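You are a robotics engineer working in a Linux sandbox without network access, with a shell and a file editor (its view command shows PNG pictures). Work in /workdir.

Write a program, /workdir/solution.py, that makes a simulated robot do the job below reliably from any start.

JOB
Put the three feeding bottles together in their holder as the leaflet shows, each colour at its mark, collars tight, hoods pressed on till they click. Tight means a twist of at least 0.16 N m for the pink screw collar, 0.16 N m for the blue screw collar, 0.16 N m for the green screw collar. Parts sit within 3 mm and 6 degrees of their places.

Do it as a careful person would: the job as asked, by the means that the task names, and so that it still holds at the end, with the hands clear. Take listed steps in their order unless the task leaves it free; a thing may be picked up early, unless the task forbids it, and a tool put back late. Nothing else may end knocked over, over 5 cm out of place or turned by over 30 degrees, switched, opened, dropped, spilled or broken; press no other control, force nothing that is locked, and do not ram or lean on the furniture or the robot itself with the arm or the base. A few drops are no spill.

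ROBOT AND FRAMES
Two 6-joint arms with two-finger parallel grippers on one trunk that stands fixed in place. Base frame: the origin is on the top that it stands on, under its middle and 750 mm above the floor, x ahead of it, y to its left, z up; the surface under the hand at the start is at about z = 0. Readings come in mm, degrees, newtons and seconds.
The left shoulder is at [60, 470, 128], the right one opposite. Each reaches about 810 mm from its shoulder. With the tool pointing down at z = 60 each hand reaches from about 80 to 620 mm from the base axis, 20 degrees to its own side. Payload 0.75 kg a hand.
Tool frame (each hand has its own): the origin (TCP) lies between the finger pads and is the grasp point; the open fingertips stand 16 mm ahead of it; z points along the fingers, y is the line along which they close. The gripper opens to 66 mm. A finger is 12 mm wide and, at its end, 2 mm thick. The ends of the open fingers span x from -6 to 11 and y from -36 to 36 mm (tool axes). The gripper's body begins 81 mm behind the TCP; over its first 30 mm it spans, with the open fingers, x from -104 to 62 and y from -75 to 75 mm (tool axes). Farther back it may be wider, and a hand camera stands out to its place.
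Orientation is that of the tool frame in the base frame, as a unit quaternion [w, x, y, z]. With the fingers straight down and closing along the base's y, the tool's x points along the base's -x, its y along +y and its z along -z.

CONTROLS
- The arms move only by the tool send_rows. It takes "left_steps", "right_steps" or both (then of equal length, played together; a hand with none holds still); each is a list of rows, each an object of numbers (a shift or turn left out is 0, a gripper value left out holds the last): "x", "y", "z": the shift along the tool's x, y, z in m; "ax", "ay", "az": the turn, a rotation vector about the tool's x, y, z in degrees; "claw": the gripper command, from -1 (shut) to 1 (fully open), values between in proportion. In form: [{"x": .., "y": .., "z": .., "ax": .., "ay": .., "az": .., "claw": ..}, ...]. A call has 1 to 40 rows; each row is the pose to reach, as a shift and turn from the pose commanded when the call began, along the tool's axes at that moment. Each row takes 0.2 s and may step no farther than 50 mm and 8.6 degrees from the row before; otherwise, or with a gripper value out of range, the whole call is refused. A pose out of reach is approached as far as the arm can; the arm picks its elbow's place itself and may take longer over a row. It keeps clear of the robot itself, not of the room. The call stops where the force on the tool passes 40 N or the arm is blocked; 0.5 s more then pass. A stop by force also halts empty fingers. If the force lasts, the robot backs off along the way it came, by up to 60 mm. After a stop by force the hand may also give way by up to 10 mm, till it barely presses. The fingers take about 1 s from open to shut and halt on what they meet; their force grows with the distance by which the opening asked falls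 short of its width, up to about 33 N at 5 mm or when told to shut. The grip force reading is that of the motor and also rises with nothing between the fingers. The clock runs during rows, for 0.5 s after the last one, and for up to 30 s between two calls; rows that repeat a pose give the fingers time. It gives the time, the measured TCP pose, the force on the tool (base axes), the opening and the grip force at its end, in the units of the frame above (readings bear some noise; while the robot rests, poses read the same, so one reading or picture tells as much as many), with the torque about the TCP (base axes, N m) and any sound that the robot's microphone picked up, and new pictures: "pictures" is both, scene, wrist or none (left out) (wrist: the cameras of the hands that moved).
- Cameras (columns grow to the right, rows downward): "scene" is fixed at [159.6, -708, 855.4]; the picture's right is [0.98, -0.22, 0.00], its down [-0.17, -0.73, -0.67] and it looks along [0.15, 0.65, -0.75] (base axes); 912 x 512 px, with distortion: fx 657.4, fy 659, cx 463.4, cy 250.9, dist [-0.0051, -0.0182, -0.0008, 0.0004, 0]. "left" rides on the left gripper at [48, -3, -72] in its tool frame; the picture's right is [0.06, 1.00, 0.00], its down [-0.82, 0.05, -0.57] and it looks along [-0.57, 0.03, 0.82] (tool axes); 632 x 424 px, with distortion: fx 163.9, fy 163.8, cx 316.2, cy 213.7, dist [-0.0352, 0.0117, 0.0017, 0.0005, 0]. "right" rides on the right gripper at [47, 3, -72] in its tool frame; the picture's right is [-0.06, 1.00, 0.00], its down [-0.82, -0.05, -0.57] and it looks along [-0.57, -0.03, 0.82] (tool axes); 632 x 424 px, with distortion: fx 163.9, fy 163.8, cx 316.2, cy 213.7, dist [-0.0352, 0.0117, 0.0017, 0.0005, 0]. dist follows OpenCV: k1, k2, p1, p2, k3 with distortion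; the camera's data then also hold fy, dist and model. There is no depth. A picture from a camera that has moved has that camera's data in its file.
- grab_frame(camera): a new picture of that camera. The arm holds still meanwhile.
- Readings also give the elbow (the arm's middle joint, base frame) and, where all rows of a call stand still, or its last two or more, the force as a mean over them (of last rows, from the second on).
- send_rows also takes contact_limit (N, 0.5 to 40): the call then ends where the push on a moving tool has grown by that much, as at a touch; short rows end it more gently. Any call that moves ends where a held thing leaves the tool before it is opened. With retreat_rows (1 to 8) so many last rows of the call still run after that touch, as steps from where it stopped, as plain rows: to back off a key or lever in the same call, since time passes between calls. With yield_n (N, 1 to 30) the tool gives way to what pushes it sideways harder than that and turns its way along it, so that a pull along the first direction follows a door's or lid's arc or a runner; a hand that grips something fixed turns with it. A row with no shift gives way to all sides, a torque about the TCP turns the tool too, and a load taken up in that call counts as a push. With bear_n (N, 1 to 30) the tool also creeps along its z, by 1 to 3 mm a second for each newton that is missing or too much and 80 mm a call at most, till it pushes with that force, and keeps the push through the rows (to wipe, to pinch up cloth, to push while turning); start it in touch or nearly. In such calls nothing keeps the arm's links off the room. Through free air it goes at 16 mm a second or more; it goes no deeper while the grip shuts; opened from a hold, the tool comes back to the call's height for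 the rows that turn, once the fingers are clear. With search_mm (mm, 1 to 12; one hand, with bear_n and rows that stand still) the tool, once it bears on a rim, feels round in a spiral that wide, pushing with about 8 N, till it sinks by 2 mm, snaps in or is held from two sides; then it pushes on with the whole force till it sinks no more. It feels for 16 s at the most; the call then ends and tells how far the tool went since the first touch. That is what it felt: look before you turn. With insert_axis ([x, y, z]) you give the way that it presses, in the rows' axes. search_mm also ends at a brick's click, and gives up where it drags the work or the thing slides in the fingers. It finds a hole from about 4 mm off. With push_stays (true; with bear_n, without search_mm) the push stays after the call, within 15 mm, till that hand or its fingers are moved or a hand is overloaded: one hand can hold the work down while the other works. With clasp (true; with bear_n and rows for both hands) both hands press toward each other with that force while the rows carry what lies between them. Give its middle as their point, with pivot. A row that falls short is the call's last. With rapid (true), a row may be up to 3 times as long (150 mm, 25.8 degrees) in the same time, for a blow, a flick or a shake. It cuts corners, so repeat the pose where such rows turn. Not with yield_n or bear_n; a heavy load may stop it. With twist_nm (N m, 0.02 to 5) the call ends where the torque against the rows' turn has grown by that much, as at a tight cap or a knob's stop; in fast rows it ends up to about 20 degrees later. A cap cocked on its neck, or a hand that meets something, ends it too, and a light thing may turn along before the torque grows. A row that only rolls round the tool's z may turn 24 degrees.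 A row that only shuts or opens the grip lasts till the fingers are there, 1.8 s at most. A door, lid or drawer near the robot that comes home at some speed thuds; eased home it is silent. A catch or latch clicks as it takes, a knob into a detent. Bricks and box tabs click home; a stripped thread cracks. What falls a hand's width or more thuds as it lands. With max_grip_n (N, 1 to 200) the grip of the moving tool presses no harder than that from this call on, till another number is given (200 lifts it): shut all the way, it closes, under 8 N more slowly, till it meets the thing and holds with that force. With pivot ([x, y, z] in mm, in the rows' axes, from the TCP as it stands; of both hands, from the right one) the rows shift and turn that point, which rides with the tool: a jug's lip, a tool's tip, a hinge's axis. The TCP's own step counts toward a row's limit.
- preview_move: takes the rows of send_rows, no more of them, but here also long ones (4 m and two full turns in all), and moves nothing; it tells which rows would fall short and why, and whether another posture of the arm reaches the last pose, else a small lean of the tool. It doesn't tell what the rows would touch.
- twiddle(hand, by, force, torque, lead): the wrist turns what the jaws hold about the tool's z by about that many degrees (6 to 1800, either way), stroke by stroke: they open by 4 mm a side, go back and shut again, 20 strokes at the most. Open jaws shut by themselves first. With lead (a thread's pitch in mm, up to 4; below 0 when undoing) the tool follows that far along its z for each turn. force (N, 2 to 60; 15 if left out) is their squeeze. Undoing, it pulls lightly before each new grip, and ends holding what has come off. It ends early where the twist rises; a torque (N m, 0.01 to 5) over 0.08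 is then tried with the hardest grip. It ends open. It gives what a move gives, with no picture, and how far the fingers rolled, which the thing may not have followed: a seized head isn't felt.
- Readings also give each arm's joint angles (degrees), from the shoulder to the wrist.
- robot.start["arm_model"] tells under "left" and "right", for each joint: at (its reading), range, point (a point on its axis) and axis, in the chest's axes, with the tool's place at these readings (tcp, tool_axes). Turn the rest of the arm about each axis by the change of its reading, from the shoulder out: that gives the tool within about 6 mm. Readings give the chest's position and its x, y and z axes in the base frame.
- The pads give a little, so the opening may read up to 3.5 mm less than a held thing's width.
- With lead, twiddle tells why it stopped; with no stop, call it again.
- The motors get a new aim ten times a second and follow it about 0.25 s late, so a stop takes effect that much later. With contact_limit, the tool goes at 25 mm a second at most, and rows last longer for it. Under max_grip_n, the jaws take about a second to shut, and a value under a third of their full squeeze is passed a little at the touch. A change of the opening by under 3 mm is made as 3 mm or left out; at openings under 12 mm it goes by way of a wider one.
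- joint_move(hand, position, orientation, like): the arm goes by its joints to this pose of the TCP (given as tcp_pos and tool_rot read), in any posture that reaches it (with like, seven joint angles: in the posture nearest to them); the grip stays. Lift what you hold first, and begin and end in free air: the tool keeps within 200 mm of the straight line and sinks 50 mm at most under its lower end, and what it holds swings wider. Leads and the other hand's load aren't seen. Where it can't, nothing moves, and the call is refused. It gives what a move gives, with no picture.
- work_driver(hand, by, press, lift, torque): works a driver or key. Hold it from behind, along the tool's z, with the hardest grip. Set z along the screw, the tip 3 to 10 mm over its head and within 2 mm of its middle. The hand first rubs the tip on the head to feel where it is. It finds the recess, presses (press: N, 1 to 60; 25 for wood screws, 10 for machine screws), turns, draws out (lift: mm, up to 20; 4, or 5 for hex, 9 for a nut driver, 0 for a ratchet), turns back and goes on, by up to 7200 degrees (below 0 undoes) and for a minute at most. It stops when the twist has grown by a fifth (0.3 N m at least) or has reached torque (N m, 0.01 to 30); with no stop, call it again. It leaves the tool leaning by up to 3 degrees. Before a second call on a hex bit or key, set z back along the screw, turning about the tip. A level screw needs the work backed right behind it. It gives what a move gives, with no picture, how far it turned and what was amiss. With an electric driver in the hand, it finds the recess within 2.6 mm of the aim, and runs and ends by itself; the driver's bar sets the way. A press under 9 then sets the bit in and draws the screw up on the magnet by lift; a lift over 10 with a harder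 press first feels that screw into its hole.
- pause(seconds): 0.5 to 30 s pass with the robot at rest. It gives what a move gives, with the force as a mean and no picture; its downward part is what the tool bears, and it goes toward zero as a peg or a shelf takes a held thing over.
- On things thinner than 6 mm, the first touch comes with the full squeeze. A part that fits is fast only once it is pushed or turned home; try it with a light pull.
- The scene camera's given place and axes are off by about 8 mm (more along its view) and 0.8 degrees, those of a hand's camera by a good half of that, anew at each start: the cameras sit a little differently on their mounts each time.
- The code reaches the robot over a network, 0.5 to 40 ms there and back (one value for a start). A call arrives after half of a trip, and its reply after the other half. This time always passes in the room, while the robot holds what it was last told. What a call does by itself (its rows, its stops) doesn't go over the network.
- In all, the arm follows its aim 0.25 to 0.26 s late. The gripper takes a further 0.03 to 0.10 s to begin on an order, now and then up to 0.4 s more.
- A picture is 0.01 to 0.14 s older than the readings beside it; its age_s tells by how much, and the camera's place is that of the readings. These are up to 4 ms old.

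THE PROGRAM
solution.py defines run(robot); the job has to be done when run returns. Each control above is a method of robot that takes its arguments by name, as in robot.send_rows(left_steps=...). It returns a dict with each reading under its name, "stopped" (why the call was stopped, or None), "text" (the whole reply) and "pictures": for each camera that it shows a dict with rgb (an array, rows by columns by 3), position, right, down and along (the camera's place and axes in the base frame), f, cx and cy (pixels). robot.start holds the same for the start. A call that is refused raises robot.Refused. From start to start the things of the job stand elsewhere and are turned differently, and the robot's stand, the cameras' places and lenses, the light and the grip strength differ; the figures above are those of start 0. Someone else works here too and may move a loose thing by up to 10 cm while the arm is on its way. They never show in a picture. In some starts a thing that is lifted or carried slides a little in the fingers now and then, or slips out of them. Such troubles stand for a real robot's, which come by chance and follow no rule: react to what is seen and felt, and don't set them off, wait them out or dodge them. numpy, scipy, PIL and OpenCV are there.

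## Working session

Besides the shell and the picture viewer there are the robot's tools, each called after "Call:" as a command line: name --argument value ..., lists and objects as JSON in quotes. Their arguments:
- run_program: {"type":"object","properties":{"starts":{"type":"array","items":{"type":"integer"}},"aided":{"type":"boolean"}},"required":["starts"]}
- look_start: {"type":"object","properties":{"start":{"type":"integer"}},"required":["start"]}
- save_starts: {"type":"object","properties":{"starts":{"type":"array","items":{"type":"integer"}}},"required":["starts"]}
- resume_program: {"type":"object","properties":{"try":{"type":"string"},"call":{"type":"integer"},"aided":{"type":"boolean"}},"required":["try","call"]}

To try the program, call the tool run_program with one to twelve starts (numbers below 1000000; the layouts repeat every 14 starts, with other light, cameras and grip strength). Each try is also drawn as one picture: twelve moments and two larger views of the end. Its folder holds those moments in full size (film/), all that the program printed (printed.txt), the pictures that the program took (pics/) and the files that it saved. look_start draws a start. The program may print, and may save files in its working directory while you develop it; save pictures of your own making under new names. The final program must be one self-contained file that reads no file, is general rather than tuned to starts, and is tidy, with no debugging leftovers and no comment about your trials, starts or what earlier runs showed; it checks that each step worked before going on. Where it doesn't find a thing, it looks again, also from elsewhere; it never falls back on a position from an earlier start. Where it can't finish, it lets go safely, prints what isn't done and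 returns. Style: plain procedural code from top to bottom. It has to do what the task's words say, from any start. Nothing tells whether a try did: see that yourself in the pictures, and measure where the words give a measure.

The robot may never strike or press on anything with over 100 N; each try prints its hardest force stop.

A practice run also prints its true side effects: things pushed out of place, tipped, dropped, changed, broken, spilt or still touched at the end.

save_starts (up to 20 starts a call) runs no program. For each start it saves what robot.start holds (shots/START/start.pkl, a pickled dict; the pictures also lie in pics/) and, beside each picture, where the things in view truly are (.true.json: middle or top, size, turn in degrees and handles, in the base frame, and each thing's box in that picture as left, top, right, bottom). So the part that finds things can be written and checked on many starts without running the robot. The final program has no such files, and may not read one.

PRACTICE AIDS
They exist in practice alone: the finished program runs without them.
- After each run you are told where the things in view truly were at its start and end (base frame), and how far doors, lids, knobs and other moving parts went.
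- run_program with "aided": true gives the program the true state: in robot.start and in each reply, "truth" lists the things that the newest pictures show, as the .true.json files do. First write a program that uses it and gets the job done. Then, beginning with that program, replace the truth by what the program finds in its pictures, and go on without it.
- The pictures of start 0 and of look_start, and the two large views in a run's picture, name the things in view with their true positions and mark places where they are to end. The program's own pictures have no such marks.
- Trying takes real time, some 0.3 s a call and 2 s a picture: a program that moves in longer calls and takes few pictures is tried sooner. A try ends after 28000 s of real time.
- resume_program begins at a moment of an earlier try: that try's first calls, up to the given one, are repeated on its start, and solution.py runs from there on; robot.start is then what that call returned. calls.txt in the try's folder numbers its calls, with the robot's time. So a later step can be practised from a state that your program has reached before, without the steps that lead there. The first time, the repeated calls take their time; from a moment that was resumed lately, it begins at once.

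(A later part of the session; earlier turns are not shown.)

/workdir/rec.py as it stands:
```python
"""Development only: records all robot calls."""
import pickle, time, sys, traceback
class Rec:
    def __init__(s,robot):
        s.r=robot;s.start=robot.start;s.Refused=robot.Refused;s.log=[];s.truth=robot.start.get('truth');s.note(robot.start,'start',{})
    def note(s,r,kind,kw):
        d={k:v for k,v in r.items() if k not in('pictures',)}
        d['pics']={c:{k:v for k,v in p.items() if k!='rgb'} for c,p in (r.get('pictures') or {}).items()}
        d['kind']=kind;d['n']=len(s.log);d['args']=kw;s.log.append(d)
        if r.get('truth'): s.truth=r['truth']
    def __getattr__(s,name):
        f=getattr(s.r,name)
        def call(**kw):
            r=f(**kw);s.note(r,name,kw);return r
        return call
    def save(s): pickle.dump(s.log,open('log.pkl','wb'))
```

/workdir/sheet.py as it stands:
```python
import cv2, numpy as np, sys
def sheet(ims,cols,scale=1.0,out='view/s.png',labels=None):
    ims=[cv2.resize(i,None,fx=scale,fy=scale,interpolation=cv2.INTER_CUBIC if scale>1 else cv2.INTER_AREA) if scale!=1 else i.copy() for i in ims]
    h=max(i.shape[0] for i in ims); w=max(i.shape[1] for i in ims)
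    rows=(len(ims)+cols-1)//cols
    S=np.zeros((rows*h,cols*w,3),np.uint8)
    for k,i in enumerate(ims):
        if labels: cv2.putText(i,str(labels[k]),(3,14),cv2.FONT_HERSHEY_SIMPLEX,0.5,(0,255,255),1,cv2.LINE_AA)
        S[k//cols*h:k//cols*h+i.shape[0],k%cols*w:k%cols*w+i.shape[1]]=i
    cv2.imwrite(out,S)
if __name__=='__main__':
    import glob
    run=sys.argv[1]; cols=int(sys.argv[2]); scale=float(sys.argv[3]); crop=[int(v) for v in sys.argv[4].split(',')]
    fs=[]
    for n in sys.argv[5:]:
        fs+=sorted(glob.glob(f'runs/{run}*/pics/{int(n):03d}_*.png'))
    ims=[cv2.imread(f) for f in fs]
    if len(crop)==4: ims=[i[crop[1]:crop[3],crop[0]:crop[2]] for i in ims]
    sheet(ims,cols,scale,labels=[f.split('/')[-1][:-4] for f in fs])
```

```bash
cd /workdir; cat src/e_plan.py src/f_handle.py
```

```text
# ---------------------------------------------------------------- room for the hand

# Each solid as upright cylinders: radius, bottom, top.
SOLIDS = {'bottle': [(25.7, 0, 95), (20, 95, 112)], 'tube': [(5, 0, 48), (12, 48, 54), (19.5, 54, 62), (8, 62, 74)],
          'teat': [(19.4, 0, 2), (14.5, 2, 18), (6, 18, 39)], 'collar': [(24.9, 0, 25)], 'hood': [(23.7, 0, 42.5)],
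          'post': [(10.5, 0, POST_TOP)], 'pocket': [(POCKET_OUTER, 0, POCKET_TOP), (55, 0, MARK_HEIGHT)],
          'base': [(106, 0, 24), (92, 0, 200)], 'trunk': [(65, 0, 900)]}
# The finger rail, the camera and the bracket behind it, by two corners in the tool's frame.
HAND_BOXES = [((-22, -75, -97), (22, 75, -73)), ((40, -10, -88), (58, 10, -68)), ((-104, -28, -135), (-55, 28, -92))]
ARM_RADIUS = 40.0
# The spot between the pads that takes a part, in the tool's frame.
PAD = np.array([2.3, 0.0, 12.0])
# For each kind: the height on it that the fingertips stay above, its width there, and the squeeze (N).
GRIPS = {'bottle': (100.0, 39.8, 20), 'tube': (64.0, 16.0, 15), 'teat': (5.5, 28.8, 4), 'collar': (4.5, 49.8, 20), 'hood': (6.0, 47.2, 12)}
STEM_GRIP = (36.0, 9.8, 15)
# How much wider than a part the fingers open, how high the hand waits, and how far a part may sink when it is let go (mm).
FINGER_ROOM, HOVER, SET_DOWN_ROOM = 13.0, 55.0, 4.0


@functools.lru_cache(None)
def hand_points(opening):
    """Points all over the hand, in the tool's frame."""
    points = []
    for z in (16, 11, 5, -2, -10, -20, -32, -45, -59, -73):
        half, thick = min(5.1 + 0.36 * (16 - z), 27), min(1 + 0.47 * (16 - z), 24)
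        points += [(PAD[0] + x, side * (opening / 2 + y), z) for side in (-1, 1) for x in np.linspace(-half, half, 5) for y in (0, thick)]
    for low, high in HAND_BOXES:
        points += itertools.product(*(np.linspace(a, b, int((b - a) / 18) + 2) for a, b in zip(low, high)))
    return np.array(points)


def part_points(part):
    """Points round the rims of a part."""
    ring = np.array([turn([0, 0, angle])[0] for angle in range(0, 360, 30)])
    rims = [ring * radius + height * UP for radius, bottom, top in SOLIDS[part['kind']] for height in np.linspace(bottom, top, 3)]
    return part['place'] + np.vstack(rims) @ part['rot'].T


def upright(kind, place):
    return {'kind': kind, 'colour': None, 'place': np.asarray(place, float), 'rot': np.eye(3)}


def pocket_of(colour):
    return scene['holder']['place'] + scene['holder']['rot'] @ POCKETS[colour]


def obstacles(besides=None):
    """Everything that stands on the table."""
    posts = [upright('post', np.mean(hole, axis=0) * [1, 1, 0]) for hole in scene['holes'] if len(hole) > 1]
    return without(fitted_parts() + scene['loose'], besides) + posts + [upright('pocket', pocket_of(colour)) for colour in COLOURS]


def robot_solids():
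    return [upright('base', arm['shoulder'] * [1, 1, 0]) for arm in arms.values()] + [upright('trunk', [-20, 0, 0])]


def gaps(points, things):
    """How far each point is from the nearest of the things; below 0 inside."""
    nearest = np.full(len(points), 999.0)
    for thing in things:
        local = (points - thing['place']) @ thing['rot']
        across = np.hypot(local[:, 0], local[:, 1])
        for radius, bottom, top in SOLIDS[thing['kind']]:
            out, over = across - radius, np.maximum(bottom - local[:, 2], local[:, 2] - top)
            nearest = np.minimum(nearest, np.where((out > 0) & (over > 0), np.hypot(out, over), np.maximum(out, over)))
    return nearest


def backed_off(pose, distance=HOVER):
    return pose[0] - pose[1][:, 2] * distance, pose[1]


def raised(pose, height):
    return pose[0] + height * UP, pose[1]


def stretch_of(hand, places, ways):
    """The cost of how far the arm has to stretch, for TCP places and the fingers' directions."""
    wrists = places - ways * (LINKS[5, 2] + LINKS[6, 2])
    return np.maximum(np.linalg.norm(wrists - arms[hand]['shoulder'], axis=-1) - 535, 0) ** 2 / 600


def hardship(hand, pose, opening, things, rise):
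    """How awkward it is for the hand to come to a pose and leave it: stretched, cramped, over unknown ground or tried in vain."""
    way = [pose, backed_off(pose, 20), backed_off(pose), raised(pose, 20), raised(pose, rise)]
    q = joints_for(hand, *pose)
    if q is None or abs(q[5]) > 160 or joints_for(hand, *way[2]) is None or joints_for(hand, *way[4]) is None:
        return np.inf
    body = hand_points(opening) @ pose[1].T
    joints = chain(hand, q + arms[hand]['offsets'])[2]
    forearm = np.vstack([np.linspace(joints[2], joints[4], 8), np.linspace(joints[4], backed_off(pose, 100 + ARM_RADIUS)[0], 3)])
    points = np.vstack([body + place for place, _ in way] + [forearm])
    thickness = np.r_[np.zeros(len(points) - len(forearm)), np.full(len(forearm), ARM_RADIUS)]
    gap = (gaps(points, things) - thickness).min()
    ground = points[:, 2] - thickness - MAT * (into_mat(points) > -2)
    gap = min(gap, (ground + np.where(np.linalg.norm(points - pose[0], axis=1) < 35 + opening / 2, 10, -5)).min())
    if gap < 2.5 or ground.min() < 1.5:
        return np.inf
    low, high = scene['area']
    beyond = max(0, (body + pose[0] - np.r_[high, 999])[:, :2].max(), low[1] - (body + pose[0])[:, 1].min())
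    twist = (q[3] / 70) ** 4 + (q[5] / 190) ** 4 + max(0, 30 - q[4]) ** 2 / 150 + abs(q[5] - read_joints(hand, reading)[5]) / 700
    failed = sum(6 * np.exp(-(length(pose[0] - place) / 25) ** 2 - (length(turn_vector(pose[1] @ rot.T)) / 35) ** 2)
                 for place, rot in scene['mishaps'])
    return max(0, 12 - gap) ** 2 / 12 + 6 / gap + (beyond / 20) ** 2 + twist + failed + stretch_of(hand, pose[0], pose[1][:, 2])


def best_of(hand, options, things, rise=HOVER):
    """The cheapest of the options: each has a tool pose, an opening and a cost of its own. None if none will do."""
    best = None
    spot = options[0]['pose'][0]
    things = [thing for thing in things + robot_solids() if length((thing['place'] - spot)[:2]) < 330]
    for option in options:
        option['least'] = option['cost'] + stretch_of(hand, option['pose'][0], option['pose'][1][:, 2])
    for option in sorted(options, key=lambda option: option['least']):
        if option['least'] > (best['total'] - 0.2 if best else 60):
            break
        awkward = hardship(hand, option['pose'], option['opening'], things, rise)
        if option['cost'] + awkward < (best['total'] if best else np.inf):
            best = dict(option, hand=hand, hardship=awkward, total=option['cost'] + awkward)
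    return best


def levelled(part):
    """The same part, turned about its axis so that its y is level."""
    axis = part['rot'][:, 2]
    return dict(part, rot=turn([0, 0, np.degrees(np.arctan2(axis[1], axis[0]))]) @ turn([0, tilt_of(part), 0]))


def tool_for(part, held, spin=0.0):
    """The tool pose at which a held part has the given pose, turned about its own axis by the spin."""
    return compose((part['place'], part['rot'] @ turn([0, 0, spin])), invert((held['place'], held['rot'])))


def slant_cost(rot):
    return (angle_between(rot[:, 2], -UP) / 30) ** 2 + (rot[2, 1] / 0.4) ** 2


def plan_grasp(hand, part, to_fit):
    """The best way to take a part: so that it can be fitted, or else only to lay it elsewhere."""
    tilt, options = tilt_of(part), []
    widest = min(62, (16 if to_fit else 32) + tilt) if to_fit or part['kind'] in ('bottle', 'tube', 'teat') else 32 + tilt
    holds = [(GRIPS[part['kind']], angle) for angle in range(0, int(widest) + 1, 6 if widest < 70 else 12)]
    if part['kind'] == 'tube' and not to_fit and tilt > 45:
        holds = [(STEM_GRIP, angle) for angle in range(45, 136, 10)]
    level = levelled(part)
    for (lowest, width, squeeze), angle in holds:
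        for signed in {angle, -angle}:
            rot = turn([0, signed, 0]) @ DOWN
            height = lowest + 4 * abs(rot[2, 2]) + 5.5 * abs(rot[0, 2]) if width > STEM_GRIP[1] else lowest - 4
            held = dict(part, place=PAD - rot[:, 2] * height, rot=rot, width=width, squeeze=squeeze, tries=2 * to_fit)
            for spin in range(0, 360, 12):
                pose = tool_for(level, held, spin)
                cost = slant_cost(pose[1]) + (max(0, angle - (0 if to_fit else max(0, tilt - 45) + 45 * (tilt > 45))) / 28) ** 2
                options.append({'pose': pose, 'held': held, 'opening': min(width + FINGER_ROOM, FULL_OPENING), 'cost': cost})
    return best_of(hand, options, obstacles(part))


def plan_release(hand, target, rise):
    """The best tool pose for setting the held part down as the target stands."""
    held = arms[hand]['held']
    poses = [tool_for(target, held, spin) for spin in range(0, 360, 8)]
    opening = min(held['width'] + FINGER_ROOM, FULL_OPENING)
    beside = [thing for thing in obstacles() if length((thing['place'] - target['place'])[:2]) > 8]
    options = [{'pose': raised(pose, SET_DOWN_ROOM), 'opening': opening, 'cost': slant_cost(pose[1])} for pose in poses]
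    best = best_of(hand, options, beside, rise)
    return best and dict(best, pose=raised(best['pose'], -SET_DOWN_ROOM))


def plan_resting_place(hand):
    """A free, flat spot for the held part from where the left hand can take it on; the part as it will lie there."""
    held = arms[hand]['held']
    in_hand = angle_between(held['rot'][:, 2], -UP)
    tilt = RESTING_TILTS['tube'][1] if held['kind'] == 'tube' else 0 if in_hand < 66 else 90
    radius = RADII[held['kind']] if tilt == 0 else HEIGHTS[held['kind']] / 2 + 10
    low, high = scene['area']
    spots = np.array(list(itertools.product(np.arange(100, high[0] - 60, 8), np.arange(low[1] + 40, high[1] - 40, 8), [MAT + 3])))
    room, inside = gaps(spots, obstacles() + robot_solids()) - radius, into_mat(spots)
    costs = np.maximum(0, 45 - room) ** 2 / 200 + np.where(inside > 0, np.maximum(0, radius + 4 - inside) / 6, 2.5)
    costs += sum(stretch_of(each, spots + 20 * UP, -UP) for each in {hand, 'left'}) + np.linalg.norm(spots - tool_pose(hand)[0], axis=1) / 400
    costs += np.maximum(0, 230 - np.linalg.norm((spots - arms['left']['shoulder'])[:, :2], axis=1)) / 20
    between_arms = (np.abs(spots[:, 1]) < 90) & (spots[:, 0] < 330)
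    costs[(room < 12) | ~((inside > 0.8 * radius) | ((inside < -radius - 8) & between_arms))] = np.inf
    plans = []
    while costs.min() < 40 and (len(plans) < 3 or costs.min() < min(plan[0] for plan in plans) - 4):
        k = costs.argmin()
        for heading in range(0, 360, 45 if tilt else 360):
            part = dict(held, place=np.zeros(3), rot=turn([0, 0, heading]) @ turn([0, tilt, 0]))
            part['place'] = (spots[k] - middle_of(part)) * [1, 1, 0] + (MAT * (inside[k] > 0) - lowest_of(part)) * UP
            release = plan_release(hand, part, HOVER)
            onward = release and plan_grasp('left', part, True)
            if onward:
                plans.append((costs[k] + release['total'] + onward['total'], len(plans), part))
        costs[np.linalg.norm(spots - spots[k], axis=1) < 30] = np.inf
    if not plans:
        raise Trouble('there is no free spot for the %s' % held['kind'])
    return min(plans)[2]


def within_reach(hand, pose):
    """The pose, lowered as far as it takes for the arm to reach it with ease."""
    for drop in range(0, 150, 5):
        if joints_for(hand, *raised(pose, 12 - drop)) is not None:
            return raised(pose, -drop)
    return pose


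def travel(hand, place, rot, opening=None):
    """Go to a pose over the top of all that is on the way. Loose things get a wide berth, as they may have been moved."""
    start, held = tool_pose(hand), arms[hand]['held']
    body = np.vstack([hand_points(FULL_OPENING)] + ([part_points(held)] if held else []))
    far = length((place - start[0])[:2]) > 60
    points = np.vstack([np.r_[spot[:2], 0] + body @ turned.T for spot, turned in [start] + swing_path(hand, start, (place, rot))])
    height = (135 if any(map(lacking, SORTS)) else 70) - points[:, 2].min() if far else 0
    for thing in obstacles():
        rims = part_points(thing)
        berth = np.ptp(rims[:, :2], axis=0).max() / 2 + (100 if far and 'moves' in thing else 20)
        near = np.linalg.norm((points - rims.mean(0))[:, :2], axis=1) < berth
        if near.any():
            height = max(height, rims[:, 2].max() + (22 if far else 10) - points[near, 2].min())
    over_start, over_end = (raised(pose, max(0, height - pose[0][2])) for pose in (start, (place, rot)))
    over_start, over_end = (max(within_reach(hand, over), pose, key=lambda each: each[0][2])
                            for over, pose in ((over_start, start), (over_end, (place, rot))))
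    if over_start[0][2] > start[0][2] + 4:
        move(hand, *over_start)
    across = swing_path(hand, tool_pose(hand), over_end)
    follow(hand, [within_reach(hand, raised(pose, max(0, height - pose[0][2]))) for pose in across[:-1]] + across[-1:], opening)
    if over_end[0][2] > place[2] + 1:
        move(hand, place, rot, 30)


# ---------------------------------------------------------------- keeping track of things

# The outlines of these parts hardly show a tilt of so many degrees.
VAGUE_TILTS = {'collar': 4.0, 'hood': 10.0}


def carried(view):
    held = arms[view['hand']]['held']
    return [moved_by(view['tool'], held)] if held else []


def as_resting(part):
    """A loose part as it must be standing if it is all but upright on the table, and how sure that is."""
    level = MAT if part['place'][2] > MAT / 2 else 0.0
    if tilt_of(part) < max(5, VAGUE_TILTS.get(part['kind'], 0)) and abs(part['place'][2] - level) < 4:
        return dict(part, place=np.r_[middle_of(part)[:2], level], rot=np.eye(3)), doubt(4, 0.8, 0.7)
    return part, doubt(4, 2.5, 4)


def check_loose(view, focus=None):
    """Check the loose parts near the hand against a picture. Those that aren't there any more are struck off."""
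    note_holes(view)
    gone = False
    for part in list(scene['loose']):
        if part is focus or length(middle_of(part) - view['camera'][0]) < 240:
            others = without(all_things(), part) + carried(view)
            expected, prior = as_resting(part)
            found = fit(expected, [view], prior, 8, others)
            there = found['support'] > 0.4 and found['support'] + filling(found, [view], others) > 1.0
            if there and (part is focus or length(difference(part, found)[:3]) > 4):
                part.update(found)
            elif not there and (part is focus or found['seen'] > 0.7):
                scene.update(loose=without(scene['loose'], part), missed_at=part['place'])
                gone = True
    if gone:
        take_stock([view], SURE + 0.08)
    if focus and not any(part is focus for part in scene['loose']):
        raise Trouble('the %s is not where it was' % name_of(focus))


def check_holder(view):
    """Measure the holder anew; what stands in it goes along."""
    old, others = scene['holder'], fitted_parts() + scene['loose'] + carried(view)
    holder = fit(old, [view], doubt(4, 1, 0.3, 2), 8, others)
    if holder['support'] < 0.45:
        holder = find_holder(view, carried(view))
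    if not holder:
        raise Trouble('the holder is not where it was')
    scene['holder'] = dict(holder, place=holder['place'] * [1, 1, 0], rot=swing(holder['rot'][:, 2], UP) @ holder['rot'])
    for colour, stack in scene['stacks'].items():
        for part in stack:
            part['place'] = pocket_of(colour) + part['place'][2] * UP


def check_held(view):
    """Measure how the held part, which the fingers may have squashed, lies in the hand. Tells whether it was made out."""
    arm = arms[view['hand']]
    squash = np.array([1, min(1, (view['opening'] + 1.2) / arm['held']['width']), 1])
    expected = dict(moved_by(view['tool'], arm['held']), squash=squash)
    for reach in (8, 16):
        found = fit(expected, [view], doubt([4, 1], 4, [2, 8], 2, view['tool'][1]), reach)
        if found['support'] > 0.55:
            break
    if found['support'] < 0.4:
        arm['held']['tries'] = 0
        return False
    if length(difference(expected, found)[3:]) < VAGUE_TILTS.get(found['kind'], 0):
        found = fit(expected, [view], doubt([4, 1], 4, 0.3, 2, view['tool'][1]), reach)
    arm['held'] = dict(moved_by(invert(view['tool']), found), squash=1.0)
    return True


def make_way_for(hand):
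    other = HANDS[1 - HANDS.index(hand)]
    if length(tool_pose(other)[0] - parking(other)[0]) > 30:
        travel(other, *parking(other))


def search():
    """Look for the lacking parts: first round the place where one was last missed, then all over the table."""
    x, y = np.clip(scene['missed_at'][:2], *scene['area'])
    spots = [(x, y), (x, y + 110), (x, y - 110)] + sorted(itertools.product((190, 380), range(-300, 600, 170)), key=lambda s: abs(s[1] - y))
    for spot in spots:
        hand, views = 'left' if spot[1] > 0 else 'right', []
        make_way_for(hand)
        for heading in (90, -30, -150):
            poses = [looking_at(hand, np.r_[spot, 10], heading * side_of(hand), lean, 225) for lean in (0, 20, -20)]
            for pose in [pose for pose in poses if joints_for(hand, *raised(pose, 15)) is not None][:1]:
                travel(hand, *pose, FULL_OPENING)
                views.append(look(hand))
                check_loose(views[-1])
        take_stock(views)
        if not any(map(lacking, SORTS)):
            return
    scene['patience'] -= PATIENCE // 2
    raise Trouble('not to be found: ' + ', '.join(name_of({'kind': sort[0], 'colour': sort[1]}) for sort in SORTS if lacking(sort)))


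# ---------------------------------------------------------------- picking up and putting down

def name_of(part):
    return ' '.join(filter(None, (part['colour'], part['kind'])))


def aligned(pose, held, target):
    """The tool pose nearest to the given one at which the held part lies on the target."""
    rot = swing(pose[1] @ held['rot'][:, 2], target['rot'][:, 2]) @ pose[1]
    return target['place'] - rot @ held['place'], rot


def close_in(hand, pose, way, distance):
    """Come to a pose from that far back along a direction, lined up first and gently at the end."""
    for back in (distance, 9):
        stage = pose[0] + way * back, pose[1]
        if back < distance and not ease_to(hand, *stage):
            return False
        settle(hand, *stage, within=1.5 if back == distance else 0.8)
    return ease_to(hand, *pose)


def take(grasp, part):
    """Pick a loose part up."""
    hand, held = grasp['hand'], grasp['held']
    make_way_for(hand)
    travel(hand, *backed_off(grasp['pose']), grasp['opening'])
    check_loose(look(hand), part)
    pose = aligned(grasp['pose'], held, as_resting(part)[0] if tilt_of(part) < 3 else part)
    if length(pose[0] - grasp['pose'][0]) > 8 or hardship(hand, pose, grasp['opening'], obstacles(part), HOVER) > grasp['hardship'] + 5:
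        raise Trouble('things have moved round the %s' % name_of(part))
    scene['mishaps'].append(pose)
    if not close_in(hand, pose, -pose[1][:, 2], HOVER - 10):
        raise Trouble('the way to the %s is blocked' % name_of(part))
    settle(hand, *pose, within=1.8, tries=2)
    if not any(0.65 * held['width'] < grip(hand, 0, held['squeeze']) < held['width'] + 3 for _ in range(2)):
        grip(hand, grasp['opening'])
        raise Trouble('the fingers have missed the %s' % name_of(part))
    arms[hand]['held'], scene['loose'] = dict(held, taken_at=scene['mishaps'].pop()), without(scene['loose'], part)
    move(hand, *raised(pose, HOVER), 12)
    check_held(look(hand))


def hover_beside(hand, pose, spot):
    """Bring the held part to the height of a pose, and so far aside that the camera sees a spot below past it."""
    eye, way = pose[0] + pose[1] @ arms[hand]['mount'][0], pose[1] @ [-0.1, 0, 1]
    aside = spot - eye - way * (spot[2] - eye[2]) / way[2]
    aside *= min(1, 90 / length(aside))
    travel(hand, *within_reach(hand, (pose[0] + aside * (joints_for(hand, pose[0] + aside, pose[1]) is not None), pose[1])))
    return look(hand)


def let_go(hand):
    """Open the fingers and draw them back. Gives the part as it was left."""
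    pose, held = tool_pose(hand), arms[hand]['held']
    arms[hand]['held'] = None
    grip(hand, min(held['width'] + FINGER_ROOM, FULL_OPENING))
    move(hand, *backed_off(pose), 14)
    return moved_by(pose, held)


def put_aside(hand):
    """Put the held part down on a free spot from where the left hand can take it."""
    make_way_for(hand)
    target = plan_resting_place(hand)
    release = plan_release(hand, target, HOVER)
    view = hover_beside(hand, raised(release['pose'], HOVER - 10), middle_of(target))
    check_held(view)
    check_loose(view)
    if gaps(part_points(target), obstacles()).min() < 5:
        raise Trouble('the spot for the %s is taken' % name_of(target))
    pose = aligned(release['pose'], arms[hand]['held'], target)
    if not close_in(hand, raised(pose, -1), UP, 35) and tool_pose(hand)[0][2] > pose[0][2] + 10:
        raise Trouble('the spot for the %s is blocked' % name_of(target))
    part = dict(let_go(hand), moves=target.get('moves', 0) + 1)
    scene['loose'].append(part)
    check_loose(look(hand), part)


def put_back(hand):
    """Put the held part down where it was taken from."""
    pose = arms[hand]['held']['taken_at']
    make_way_for(hand)
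    travel(hand, *raised(pose, HOVER))
    close_in(hand, pose, UP, HOVER - 10)
    let_go(hand)
```

```bash
cd /workdir; cat src/g_job.py; cat dev.py
```

```text
# ---------------------------------------------------------------- assembling

# The kinds in the leaflet's order, with the height of each one's foot when it is set on and when it is home.
SEATS = {'bottle': (11.0, 11.0), 'tube': (63.0, 63.0), 'teat': (125.0, 125.0), 'collar': (115.5, 111.0), 'hood': (132.0, 130.0)}
KINDS = list(SEATS)
# How far above its seat a part may be let go, and how much too high a seated part looks from close by (mm).
SHORTFALLS = {'bottle': 10.0, 'tube': 10.0, 'teat': 7.0, 'collar': 14.0, 'hood': 3.0}
LOOKS_HIGH = 2.5
# The twist (N m) that proves a collar tight, and the wrist's reading at the beginning of a stroke.
PROOF, WOUND_BACK = 0.19, 160.0


def top_of(colour):
    return max([POCKET_TOP] + [part['place'][2] + HEIGHTS[part['kind']] for part in scene['stacks'][colour]])


def seated(kind, colour, home=False):
    """A part as it sits on the bottle of that colour. Below 'sunk' it is hidden in what holds it."""
    sunk = {'bottle': POCKET_TOP + 4, 'tube': SEATS['bottle'][1] + HEIGHTS['bottle'] - 1}.get(kind, 0)
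    return dict(upright(kind, pocket_of(colour) + SEATS[kind][home] * UP), colour=None if kind in ('tube', 'teat') else colour, sunk=sunk,
                fast=home or kind not in ('collar', 'hood'), joined=home, checks=0)


def measure_seated(part, views, prior, reach=8):
    """Fit a part in the holder to the views. Of the parts under it, only the teat in a collar hides any of it."""
    others = [other for other in fitted_parts() + scene['loose']
              if length((other['place'] - part['place'])[:2]) > 15 or (other['kind'], part['kind']) == ('teat', 'collar')]
    return fit(part, views, prior, reach, others + carried(views[0]))


def pointing_down(hand, place, roll):
    """The pose straight down at a place with the wrist's last joint at this reading."""
    arm = arms[hand]
    return place, downward(arm['axes'][5, 2] * (solve_joints(hand, place, DOWN)[5] - arm['offsets'][5] - roll))


def judge_seated(part, views):
    """The part as the views show it, and whether that is in its place."""
    for reach in (8, 16):
        found = measure_seated(part, views, doubt(4, 5, 6), reach)
        if found['support'] > 0.55:
            break
    if tilt_of(found) < VAGUE_TILTS.get(part['kind'], 0):
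        found = measure_seated(dict(part, place=part['place'] + middle_of(found) - middle_of(part)), views, doubt(4, 5, 0.5), 4)
    off = found['place'] - part['place'] + (found['rot'][:, 2] - UP) * HEIGHTS[part['kind']] * 0.8
    return found, found['support'] > 0.45 and length(off[:2]) < 3.5 and abs(off[2] - LOOKS_HIGH) < 4.5 and tilt_of(found) < 6


def straighten(part, found):
    """Take a collar or hood where it was seen and ease it into its place, with the bottle that may hang on it."""
    lowest, _, squeeze = GRIPS[part['kind']]
    start, end = (middle_of(each) + (lowest + FINGERTIP - HEIGHTS[part['kind']] / 2) * UP for each in (found, part))
    start[2] -= LOOKS_HIGH
    heading = np.degrees(np.arctan2(start[1] - end[1], start[0] - end[0]))
    rot = min((downward(heading + side) for side in (-90, 90)), key=lambda rot: abs(solve_joints('left', end, rot)[5]))
    travel('left', start + HOVER * UP, rot, FULL_OPENING)
    if close_in('left', (start, rot), UP, HOVER - 10):
        try:
            grip('left', 0, squeeze)
            for place in (start, end):
                move('left', np.r_[place[:2], max(start[2], end[2]) + 3], rot, 3)
            ease_to('left', end, rot)
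        finally:
            grip('left', FULL_OPENING)
    move('left', *backed_off(tool_pose('left')), 14)


def inspect(colour):
    """Look from two sides at the topmost part on a bottle. If it is out of place, straighten it or count it as loose or lost."""
    stack = scene['stacks'][colour]
    part, roll = stack[-1], np.clip(read_joints('left', reading)[5], -WOUND_BACK, WOUND_BACK)
    over = np.r_[part['place'][:2], top_of(colour) + 45]
    make_way_for('left')
    if length(tool_pose('left')[0] - over) > 35:
        travel('left', *pointing_down('left', over, roll), FULL_OPENING)
    views = [look('left')]
    travel('left', *pointing_down('left', over, roll - np.copysign(110, roll)), FULL_OPENING)
    views.append(look('left'))
    found, sits = judge_seated(part, views)
    if not sits:
        check_holder(views[-1])
        found, sits = judge_seated(part, views)
    if sits:
        part.update(checks=abs(part['checks']) + 1, seen_at=found['place'][2])
        if part['seen_at'] > part.get('loose_at', np.inf) - 2:
            part['fast'] = False
            raise Trouble('the %s has not gone down its thread' % name_of(part))
        return
    near = found['support'] > 0.45 and length(difference(part, found)[:3]) < 30 and tilt_of(found) < 20
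    if near and (part['kind'] == 'collar' or part['joined']):
        straighten(part, found)
    elif not part['joined']:
        stack.pop()
        scene['missed_at'] = found['place']
        scene['loose'] += [dict(found, moves=2)] * (found['support'] > 0.45)
    raise Trouble('the %s does not sit in its place' % name_of(part))


def hook_on(pose, target, rise):
    """Bring the held hood down aslant and aside, so that its low edge catches round the collar's ring; then right it."""
    side = unit(pose[1][:, 0] * [1, 1, 0])
    side *= -np.sign(side @ (target['place'] - arms['left']['shoulder']))
    stages = [dict(target, place=target['place'] + side * aside + lift * UP, rot=turn(np.cross(UP, side) * lean))
              for aside, lean, lift in ((4.5, 12, 6), (-2, 12, 6), (-2, 0, -0.5), (0, 0, -1.5))]
    way = [aligned(pose, arms['left']['held'], stage) for stage in stages]
    if close_in('left', way[0], UP, rise - 6):
        for stage in way[1:]:
            move('left', *stage, 3)


def set_on(colour):
    """Set the part in the left hand on its place."""
    kind, stack = arms['left']['held']['kind'], scene['stacks'][colour]
    arms['left']['held']['tries'] -= 1
    rise = top_of(colour) - SEATS[kind][0] + 12
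    release = plan_release('left', seated(kind, colour), rise)
    if not release:
        raise Trouble('there is no way to the place of the %s' % kind)
    make_way_for('left')
    view = hover_beside('left', raised(release['pose'], rise + 12), pocket_of(colour) + top_of(colour) * UP)
    if not check_held(view):
        raise Trouble('the %s does not lie in the hand as it should' % kind)
    check_holder(view)
    target = seated(kind, colour)
    if stack:
        under = measure_seated(stack[-1], [view], doubt(1.5, 0.7, 0.5), 4)
        if under['support'] > 0.45:
            target['place'][:2] = middle_of(under)[:2]
        elif stack[-1]['checks'] == 1:
            stack[-1]['checks'] = -1
            raise Trouble('the %s on the %s bottle is not to be seen' % (stack[-1]['kind'], colour))
    pose, clicks = aligned(release['pose'], arms['left']['held'], target), scene['clicks']
    if kind == 'hood':
        hook_on(pose, target, rise)
    else:
        close_in('left', raised(pose, -1.5), UP, rise)
    clicked = kind == 'hood' and scene['clicks'] > clicks
    if tool_pose('left')[0][2] > pose[0][2] + SHORTFALLS[kind] and not clicked:
        move('left', *raised(pose, rise), 12)
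        raise Trouble('the %s does not go onto its place' % kind)
    stack.append(dict(seated(kind, colour), joined=clicked))
    let_go('left')


def roll_rows(degrees, step):
    count = int(np.ceil(abs(degrees) / step))
    return [{'az': degrees * (k + 1) / count} for k in range(count)]


def at_collar(colour, foot):
    """The pose for taking a collar whose foot is at that height, with the wrist wound back."""
    return pointing_down('left', pocket_of(colour) + (foot + GRIPS['collar'][0] + FINGERTIP) * UP, WOUND_BACK)


def ease_off():
    """Take the left hand's push off the way it came."""
    send('left', [{}] * 6, bear_n=2)


def tighten(colour):
    """Screw a collar down till it has twice withstood the twist. The push keeps the bottle from turning in its pocket."""
    stack, (foot, home), proofs = scene['stacks'][colour], SEATS['collar'], 0
    travel('left', *backed_off(at_collar(colour, foot)), FULL_OPENING)
    check_holder(look('left'))
    if not close_in('left', at_collar(colour, foot), UP, HOVER - 10):
        raise Trouble('the way to the %s collar is blocked' % colour)
    for stroke, push in enumerate((10, 18, 18, 20, 23, 26)):
        if stroke:
            send('left', roll_rows(read_joints('left', reading)[5] - WOUND_BACK, 23))
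        settle('left', *at_collar(colour, max(home, foot - 2.6 * stroke)), within=1.2)
        if abs(grip('left', 0) - GRIPS['collar'][1]) > 4:
            grip('left', FULL_OPENING)
            raise Trouble('the fingers have missed the %s collar' % colour)
        rows = [{}] * 4 + (roll_rows(315, 20) if stroke == 0 else roll_rows(315, 9) if stroke == 1 else roll_rows(120, 5))
        proofs += 'torque' in send('left', rows, bear_n=push, twist_nm=PROOF)
        ease_off()
        grip('left', FULL_OPENING)
        if proofs == 2:
            stack[-1] = dict(seated('collar', colour, True), loose_at=stack[-1].get('loose_at', stack[-1]['seen_at']))
            break
    move('left', *backed_off(tool_pose('left')), 14)
    if proofs < 2:
        raise Trouble('the %s collar does not get tight' % colour)


def press_on(colour):
    """Press a hood down with the fingertips, harder and harder, till it clicks."""
    stack, rot = scene['stacks'][colour], pointing_down('left', pocket_of(colour) + 200 * UP, 0)[1]
    pose = stack[-1]['place'] + (HEIGHTS['hood'] + FINGERTIP + 2) * UP - rot @ [PAD[0], 0, 0], rot
    travel('left', *raised(pose, 22), 14)
    close_in('left', pose, UP, 20)
    clicks, shift = scene['clicks'], np.zeros(3)
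    for push in (4, 9, 14, 19, 25, 31):
        now = tool_pose('left')
        back = np.clip((pose[0] - now[0]) * [1, 1, 0], -2, 2)
        send('left', [row_between(now, (now[0] + back, now[1]))] * 7, bear_n=push, push_stays=True)
        shift += back
        if scene['clicks'] > clicks:
            break
    send('left', [row_between(pose, (pose[0] - shift * k / 4, rot)) for k in (1, 2, 3, 4, 4, 4)], bear_n=2)
    send('left', [{'z': -0.01 * k} for k in (1, 2, 3, 4)])
    if scene['clicks'] == clicks and not stack[-1]['joined']:
        stack[-1]['checks'] = -1
        raise Trouble('the %s hood has not clicked' % colour)
    stack[-1] = seated('hood', colour, True)


# ---------------------------------------------------------------- the job

def fetch(kind, colours):
    """Take up the handiest part of a kind for the left hand to fit, or else one that has to be laid ready for it."""
    parts = [part for part in scene['loose'] if part['kind'] == kind and part['colour'] in colours + [None]]
    grasps = [(plan_grasp('left', part, True), part) for part in parts]
    grasps = [(grasp, part) for grasp, part in grasps if grasp and grasp['hardship'] < 2 + 5 * part['moves']]
    grasps = grasps or [(plan_grasp(hand, part, False), part) for part in parts for hand in HANDS]
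    grasps = [(grasp, part) for grasp, part in grasps if grasp]
    if not grasps:
        raise Trouble('no %s can be taken' % kind)
    take(*min(grasps, key=lambda pair: pair[0]['total']))


def is_done(stack, level):
    return len(stack) > level and stack[level]['fast'] and stack[level]['checks'] > 0


def work_left():
    """Each kind of part that some bottles still lack, with their colours, in the leaflet's order."""
    lacks = [(kind, [colour for colour in COLOURS if not is_done(scene['stacks'][colour], level)]) for level, kind in enumerate(KINDS)]
    return [(kind, colours) for kind, colours in lacks if colours]


def take_next_step():
    kind, colours = work_left()[0]
    holding = [hand for hand in HANDS if arms[hand]['held']]
    unchecked = [colour for colour, stack in scene['stacks'].items() if stack and stack[-1]['checks'] <= 0]
    unfastened = [colour for colour in colours if len(scene['stacks'][colour]) > KINDS.index(kind)]
    if scene['mats'] is None:
        survey()
    elif holding and arms[holding[0]]['held']['tries'] > 0 and not unchecked:
        set_on(arms['left']['held']['colour'] or colours[0])
    elif holding:
        put_aside(holding[0])
    elif unchecked:
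        inspect(unchecked[0])
    elif unfastened:
        (tighten if kind == 'collar' else press_on)(unfastened[0])
    elif any(map(lacking, SORTS)):
        search()
    else:
        fetch(kind, colours)


def lift_clear(hand):
    send(hand, [{}] * 2)
    pose = tool_pose(hand)
    if pose[0][2] < 200:
        move(hand, *within_reach(hand, raised(pose, 40)), 14)


def attempt(step, *arguments):
    """Take a step, and tell whether it went without trouble."""
    try:
        step(*arguments)
        return True
    except Exception as trouble:
        print(trouble)
        return False


def work():
    """Take step after step until the job is done, or too many setbacks have come without any headway."""
    most = 0
    while work_left() and scene['patience'] > 0:
        if not attempt(take_next_step):
            scene['patience'] -= 1
            for hand in HANDS:
                attempt(lift_clear, hand)
        done = sum(is_done(stack, level) for stack in scene['stacks'].values() for level in range(len(KINDS)))
        if done > most:
            most, scene['patience'] = done, PATIENCE


def run(the_robot):
    set_up(the_robot)
    work()
    if not work_left():
        # A last look at each bottle, as the work on its neighbours may have disturbed it.
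        for stack in scene['stacks'].values():
            stack[-1]['checks'] = 0
        work()
    for hand in HANDS:
        if arms[hand]['held']:
            attempt(put_back, hand)
        attempt(travel if scene['holder'] else swing_to, hand, *parking(hand))
    for kind, colours in work_left():
        print('Not done: the %s of the %s bottle' % (kind, ' and the '.join(colours)))
import sys, glob, time, pickle, traceback, os, copy, resource
sys.path.insert(0,'/workdir')
_src=os.environ.get('SRC','/workdir/src')
for _f in sorted(glob.glob(_src+'/*.py')): exec(compile(open(_f).read(),_f,'exec'))
from rec import Rec
cv2.setNumThreads(1)
np.set_printoptions(precision=1,suppress=True,linewidth=250)
_log=[None];_base=[0]
def P(*a):
    if _log[0] is None: _log[0]=open('trace.txt','w')
    print('[%d %.0fs]'%(_base[0]+len(robot.log)-1,reading['time']),*a,file=_log[0],flush=True)
def brief(t): return '%s %s t%.1f s%.2f/%.2f'%(name_of(t),middle_of(t),tilt_of(t),t.get('support',0),t.get('seen',0))
def true_of(t):
    tr=[x for x in (robot.truth or []) if x['name'].endswith(t['kind']) and (not t['colour'] or x['name'].startswith(t['colour']))]
    if not tr: return ''
    x=min(tr,key=lambda x:length(np.array(x['centre'])-middle_of(t)));return 'TRUE %s t%d y%d'%([int(v) for v in x['centre']],x['tilt'],x['yaw'])
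def err_of(t):
    tr=[x for x in (robot.truth or []) if x['name'].endswith(t['kind']) and (not t['colour'] or x['name'].startswith(t['colour']))]
    if not tr: return ''
    x=min(tr,key=lambda x:length(np.array(x['centre'])-middle_of(t)));return 'ERR %s t%.0f/%d'%(middle_of(t)-x['centre'],tilt_of(t),x['tilt'])
def traced(name,before=None,after=None):
    f=globals()[name]
    def g(*a,**k):
        s=before(*a,**k) if before else None
        r=f(*a,**k)
        if after: after(s,r,*a,**k)
        return r
    globals()[name]=g
traced('take',lambda g,p:P('TAKE',g['hand'],brief(p),'a%.0f h%.1f tries%d'%(angle_between(g['held']['rot'][:,2],-UP),g['hardship'],g['held']['tries']),true_of(p)))
traced('set_on',lambda c:P('SET',c))
traced('put_aside',lambda h:P('ASIDE',h))
traced('tighten',lambda c:P('TIGHTEN',c))
traced('press_on',lambda c:P('PRESS',c))
traced('search',lambda:P('SEARCH',[s for s in SORTS if lacking(s)],scene['missed_at']))
def attempt(step,*a):
    try: step(*a);return True
    except Trouble as t: print(t);P('TROUBLE',t)
    except Exception as t: traceback.print_exc(file=sys.stdout);P('TROUBLE CRASH',repr(t))
    return False
traced('straighten',lambda p,f:P('STRAIGHTEN',brief(f),true_of(f)))
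traced('grip',None,lambda s,r,h,o,f=200:o==0 and P('   grip',r,reading[h+'_gripper_force']))
traced('check_held',lambda v:dict(arms[v['hand']]['held']),lambda s,r,v:P('   held',difference(s,arms[v['hand']]['held']),'s%.2f/%.2f'%(arms[v['hand']]['held']['support'],arms[v['hand']]['held']['seen']) if r else 'NOT SEEN',err_of(carried(v)[0]),'w%.1f'%v['opening']))
traced('check_holder',lambda v:dict(scene['holder']),lambda s,r,v:P('   holder',difference(s,scene['holder']),'s%.2f/%.2f'%(scene['holder']['support'],scene['holder']['seen'])))
traced('measure_seated',None,lambda s,r,p,vs,*a:P('   seated',name_of(p),len(vs),difference(p,r),'s%.2f/%.2f'%(r['support'],r['seen']),true_of(r) if len(vs)>1 else ''))
def _cl(s,r,v,f=None):
    if f: P('   look',difference(s[0],f),brief(f),err_of(f))
    for p in s[1]:
        if not any(p is q for q in scene['loose']): P('   GONE',brief(p),true_of(p))
traced('check_loose',lambda v,f=None:(f and dict(f),list(scene['loose'])),_cl)
traced('take_stock',lambda *a:len(scene['loose']),lambda s,r,*a:[P('   found',brief(p),'%.2f'%p['score'],true_of(p)) for p in scene['loose'][s:]])
traced('settle',lambda *a,**k:len(robot.log),lambda s,r,h,p,rot,**k:P('   settle',len(robot.log)-s,tool_pose(h)[0]-p,turn_vector(tool_pose(h)[1]@rot.T)) if len(robot.log)-s>2 else 0)
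traced('ease_to',lambda *a:len(robot.log),lambda s,r,h,p,rot:P('   ease',len(robot.log)-s,r,tool_pose(h)[0]-p,reading[h+'_force'],'STOP' if reading['stopped'] else ''))
traced('send',None,lambda s,r,h,rows,**o:('bear_n' in o or 'heard' in reading['text']) and P('     bear',o.get('bear_n'),tool_pose(h)[0],reading[h+'_force'],'Mz',reading[h+'_moment'][2],'q6 %.0f'%read_joints(h,reading)[5],r[:60],[l for l in reading['text'].split('\n') if 'heard' in l] or ''))
def _save():
    pickle.dump((arms,scene),open('state_%d.pkl'%(_base[0]+len(robot.log)-1),'wb'))
traced('take_next_step',_save)
traced('survey',None,lambda s,r:[P(h,arms[h]['offsets'],arms[h]['mount_error']) for h in HANDS])
_run=run
def run(r):
    t0=time.time();r=Rec(r)
    if os.path.exists('/workdir/resume.txt') and r.start['time']>0:
        f=open('/workdir/resume.txt').read().strip();a,s=pickle.load(open(f,'rb'));_base[0]=int(f.split('_')[-1][:-4])
        def _set_up(x):
            global robot
            robot=x;reading.update(x.start);arms.update(a);scene.update(clicks=0,mishaps=[]);scene.update(s);scene['patience']=PATIENCE
            for p in fitted_parts(): p.setdefault('joined',p['fast'] and p['kind'] in('collar','hood'));p.setdefault('seen_at',p.get('seen'))
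        globals().update(set_up=_set_up)
    try: _run(r)
    except Exception: traceback.print_exc(file=sys.stdout)
    print('sim %.0f real %.0f cpu %.0f calls %d mem %d'%(reading['time'],time.time()-t0,time.process_time(),len(r.log),resource.getrusage(0).ru_maxrss//1024))
    r.save()
```

```bash
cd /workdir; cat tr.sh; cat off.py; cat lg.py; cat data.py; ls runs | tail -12
```

```text
#!/bin/bash
# tr.sh RUN pattern before after [maxcount]
grep -v "   found" runs/$1/trace.txt | grep -m${5:-1} -B$3 -A$4 "$2" | cut -c1-175
"""Offline helpers: load the program's functions and a recorded run."""
import glob, pickle, sys, time
for _f in sorted(glob.glob('/workdir/src/*.py')): exec(compile(open(_f).read(),_f,'exec'))
import data
from sheet import sheet
np.set_printoptions(precision=2,suppress=True,linewidth=200)
class Fake: pass
def open_run(run,sel=None):
    log,pics=data.load(run)
    r=Fake();r.start=dict(log[0]);r.start['pictures']=log[0]['pics']
    if 'arm_model' not in r.start: r.start['arm_model']=pickle.load(open('/workdir/shots/0/start.pkl','rb'))['arm_model']
    set_up(r)
    return log,[p for p in pics if p['name']!='scene']
def view_of(p):
    reading.update(p['state']);v=make_view(p['name'],p,p['state'][p['name']+'_grip_width']);v['rgb']=p['rgb'];v['no']=p['no'];v['truth']=p['truth'];return v
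def from_truth(t):
    n=t['name'].split();kind={'tube':'tube'}.get(n[-1],n[-1]);col=n[0] if n[0] in COLOURS else None
    if kind=='holder': return dict(kind=kind,colour=None,place=np.array(t['centre'])*[1,1,0],rot=turn([0,0,t['yaw']]))
    if kind not in PROFILES: return None
    return dict(kind=kind,colour=col,place=np.array(t['centre'])-HEIGHTS[kind]/2*UP,rot=np.eye(3),tilt=t['tilt'])
def overlay(v,things,s=3,box=None,others=(),pad=25,edges=True):
    im=cv2.resize(v['rgb'][:,:,::-1],None,fx=s,fy=s,interpolation=cv2.INTER_CUBIC);allp=[]
    for t in things:
        e=find_edges(v,t,2.5,[o for o in others if o is not t])
        if not e: continue
        allp.append(e['pixels'])
        for u,i,sc,o in zip(e['pixels'],e['inner'],e['scores'],e['offsets']):
            good=(sc*np.exp(-.5*(o/.8)**2)).sum()>.15
            cv2.circle(im,(int(((u[0]+.5)*s-.5)*16),int(((u[1]+.5)*s-.5)*16)),18,((255,255,0) if good else (255,0,255)) if i else ((0,255,0) if good else (0,0,255)),-1,cv2.LINE_AA,4)
    if box=='auto' and allp:
        c=np.vstack(allp);m=(c.min(0)+c.max(0))/2;h=max(np.ptp(c,axis=0).max()/2+8,pad);box=np.r_[np.maximum(m-h,0),m+h]
        return cv2.resize(im[int(box[1]*s):int(box[3]*s),int(box[0]*s):int(box[2]*s)],(300,300),interpolation=cv2.INTER_AREA)
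    if box is not None and not isinstance(box,str): im=im[int(box[1]*s):int(box[3]*s),int(box[0]*s):int(box[2]*s)]
    return im
def shot_view(i,hand):
    s=pickle.load(open(f'/workdir/shots/{i}/start.pkl','rb'));r=Fake();r.start=s;set_up(r)
    v=make_view(hand,s['pictures'][hand],s[hand+'_grip_width']);v['rgb']=s['pictures'][hand]['rgb'];v['no']=i;return v
def calibrated(run,n=20):
    """views of a run with the survey calibration (cached)"""
    import os
    log,pics=open_run(run);V=[view_of(p) for p in pics];f=f'/workdir/cache/{run}.pkl'
    if os.path.exists(f):
        a,lm=pickle.load(open(f,'rb'))
        for h in HANDS: arms[h].update(a[h])
    else:
        views=[];lm=[]
        for v in (V[2:n] if run!='004' else [v for v in V if v['tool'][0][2]>140 and v['no']<125 and v['opening']>65]): add_landmarks(v,views,lm)
        refine_calibration(views,lm);pickle.dump((arms,lm),open(f,'wb'))
    for v,p in zip(V,pics): aim_view(v);v['state']=p['state']
    return V,lm
def rectify(v,origin,ex,ey,box,s=4,grid=10,gain=1):
    xs=np.arange(box[0],box[2],1/s);ys=np.arange(box[3],box[1],-1/s)
    P=origin+xs[None,:,None]*ex+ys[:,None,None]*ey
    uv=project(v,P).astype(np.float32);im=cv2.remap(v['rgb'][:,:,::-1].copy(),uv,None,cv2.INTER_CUBIC)
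    if gain!=1: im=(255*(im/255.)**(1/gain)).astype(np.uint8)
    o=im.copy()
    for x in range(int(np.ceil(box[0]/grid))*grid,int(box[2]),grid):
        cv2.line(o,(int((x-box[0])*s),0),(int((x-box[0])*s),len(ys)),(0,255,255) if x else (0,0,255),1);cv2.putText(im,str(x),(int((x-box[0])*s)+1,10),0,.35,(0,255,255));cv2.putText(o,str(x),(int((x-box[0])*s)+1,10),0,.35,(0,255,255))
    for y in range(int(np.ceil(box[1]/grid))*grid,int(box[3]),grid):
        cv2.line(o,(0,int((box[3]-y)*s)),(len(xs),int((box[3]-y)*s)),(0,255,255) if y else (0,0,255),1);cv2.putText(im,str(y),(1,int((box[3]-y)*s)-1),0,.35,(0,255,255));cv2.putText(o,str(y),(1,int((box[3]-y)*s)-1),0,.35,(0,255,255))
    return cv2.addWeighted(im,.7,o,.3,0)
def brief(t): return '%s %s %s t%.1f s%.2f %.2f'%(t['kind'],t['colour'],t['place'],tilt_of(t),t.get('support',0),t.get('score',0))
def run_views(run):
    """all hand views of a dev run, with its final calibration; each has its call number 'n'"""
    d=glob.glob(f'/workdir/runs/{run}*')[0]
    log,pics=open_run(run)
    st={int(f.split('_')[-1][:-4]):f for f in glob.glob(d+'/state_*.pkl')}
    a,s=pickle.load(open(st[min(st)],'rb'));arms.update(a);scene.update(s)
    ns=[e['n'] for e in log for c in e['pics'] if c!='scene'];out={}
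    for n,p in zip(ns,pics): out[n]=p
    class L(dict):
        def __missing__(k,n): return view_of(out[n])
    V=L();V.calls=sorted(out);V.log=log
    def state(n):
        a,s=pickle.load(open(st[max(k for k in st if k<=n)],'rb'));scene.update(s)
        for h in HANDS: arms[h].update(a[h])
    V.state=state
    return V
import pickle,sys,glob,numpy as np
log=pickle.load(open(glob.glob('runs/%s*'%sys.argv[1])[0]+'/log.pkl','rb'))
h=sys.argv[4] if len(sys.argv)>4 else 'left'
for e in log[int(sys.argv[2]):int(sys.argv[3])]:
    a={k:(len(v) if k.endswith('steps') else v) for k,v in e['args'].items()}
    if h+'_tcp_pos' not in e: print(e['n'],e['kind'],a);continue
    rows=e['args'].get(h+'_steps') or [{}]
    t=[l for l in e['text'].split('\n') if not any(l.startswith(p) for p in('time','left_','right_','chest'))]
    print(e['n'],'%.0f'%e['time'],a,'az%.0f'%rows[-1].get('az',0),e[h+'_tcp_pos'],'q6',e[h+'_joint angles'][-1],'F',e[h+'_force'],'M',e[h+'_moment'],'w',e[h+'_grip_width'],' | '.join(t)[:260])
import pickle, glob, json, cv2, numpy as np, re
def load(run):
    d=glob.glob(f'/workdir/runs/{run}*')[0]
    log=pickle.load(open(d+'/log.pkl','rb'))
    files={c:sorted(glob.glob(d+f'/pics/*_{c}.png'),key=lambda f:int(f.split('/')[-1].split('_')[0])) for c in('left','right','scene')}
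    idx={c:0 for c in files}; out=[]; state=None
    for e in log:
        if 'left_tcp_pos' in e: state=e
        for c,p in e['pics'].items():
            f=files[c][idx[c]]; idx[c]+=1
            p=dict(p); p['file']=f; p['name']=c; p['state']=state; p['truth']=e.get('truth'); p['no']=int(f.split('/')[-1].split('_')[0])
            p['rgb']=cv2.imread(f)[:,:,::-1].copy()
            out.append(p)
    return log,out
018_start2
018_start5
018_start8
019_start0
020_start1
020_start10
020_start11
020_start12
020_start13
020_start4
020_start7
020_start9
```

```bash
cd /workdir; grep -n "TROUBLE" runs/020_start4/trace.txt | head -30; echo; grep -n -B14 -A6 -m1 "TROUBLE the right hand was" runs/020_start4/trace.txt | cut -c1-220
```

```text
98:[188 349s] TROUBLE the teat is not where it was
310:[590 971s] TROUBLE the right hand was stopped in row 2 (right hand): the force on the tool passed its limit at 41 N (the readings are from after the stop); the commanded pose is now the measured one
390:[739 1199s] TROUBLE the green hood does not sit in its place
398:[744 1205s] TROUBLE the green hood does not sit in its place
406:[749 1211s] TROUBLE the green hood does not sit in its place
414:[754 1217s] TROUBLE the green hood does not sit in its place
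422:[759 1223s] TROUBLE the green hood does not sit in its place
430:[764 1229s] TROUBLE the green hood does not sit in its place
437:[769 1236s] TROUBLE the green hood does not sit in its place
443:[774 1242s] TROUBLE the green hood does not sit in its place
451:[779 1247s] TROUBLE the green hood does not sit in its place
459:[784 1253s] TROUBLE the green hood does not sit in its place

296-[563 926s]      bear 19 [226.3  86.5 188.1] [0.8, -2.4, 23.0] Mz -0.02 q6 0  ['heard: snap']
297-[564 928s]      bear 2 [226.3  86.7 188.5] [-2.0, 3.9, 5.5] Mz -0.03 q6 0  
298-[568 934s]    seated green hood 2 [1.7 0.6 1.3 3.1 0.1 0. ] s0.75/1.00 TRUE [234, 84, 152] t0 y-121
299-[568 934s]    seated green hood 2 [0.1 0.1 0.  0.2 0.1 0. ] s0.72/1.00 TRUE [234, 84, 152] t0 y-121
300-[568 934s] TAKE right pink hood [398.8 -86.7  28.6] t0.3 s0.84/1.00 a6 h0.6 tries0 TRUE [405, -95, 29] t0 y-90
301-[573 948s]    look [-0.1  2.1  0.5  1.   0.7  0. ] pink hood [398.6 -84.5  29.1] t1.1 s0.83/1.00 ERR [-6.4 10.5  0.1] t1/0
302-[576 951s]    settle 3 [0.4 0.2 1.2] [-0.1  0.1 -0.1]
303-[577 954s]    ease 1 True [ 0.5 -0.4 -0.3] [0.0, 1.9, 2.2] 
304-[578 956s]    ease 1 True [-0.8 -0.3 -0.2] [0.8, 0.8, 2.0] 
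305-[579 957s]    grip 48.0 11.1
306-[581 959s]    held [ 0.6 -0.  -2.2  0.1 -0.1  0. ] s0.88/0.72 ERR [-6.4 10.3 -0.6] t0/0 w48.0
307-[581 959s] ASIDE right
308-[585 966s]    held [ 0.3  0.1 -0.7 -0.3 -0.3 -0. ] s0.82/0.72 ERR [-7.9  4.7 -0.5] t1/1 w48.0
309-[589 970s]    settle 4 [ 8.1  2.  10.8] [ 1.6 -0.9 -1.9]
310:[590 971s] TROUBLE the right hand was stopped in row 2 (right hand): the force on the tool passed its limit at 41 N (the readings are from after the stop); the commanded pose is now the measured one
311-[593 974s] ASIDE right
312-[597 980s]    held [ 0.1 -0.   0.1  0.  -0.3  0. ] s0.79/0.72 ERR [-8.6  5.2 -0.5] t3/3 w48.0
313-[600 984s]    settle 3 [-1.3  0.6 -0.7] [-0.2  0.5  0.3]
314-[601 987s]    ease 1 True [0.4 1.4 2.7] [-0.3, 1.1, 2.3] 
315-[605 991s]    settle 4 [-0.9 -0.3 -1.9] [-0.1  0.1  0.1]
316-[606 993s]    ease 1 True [-0.2  0.4  0.9] [0.6, 1.0, 4.5] 
```

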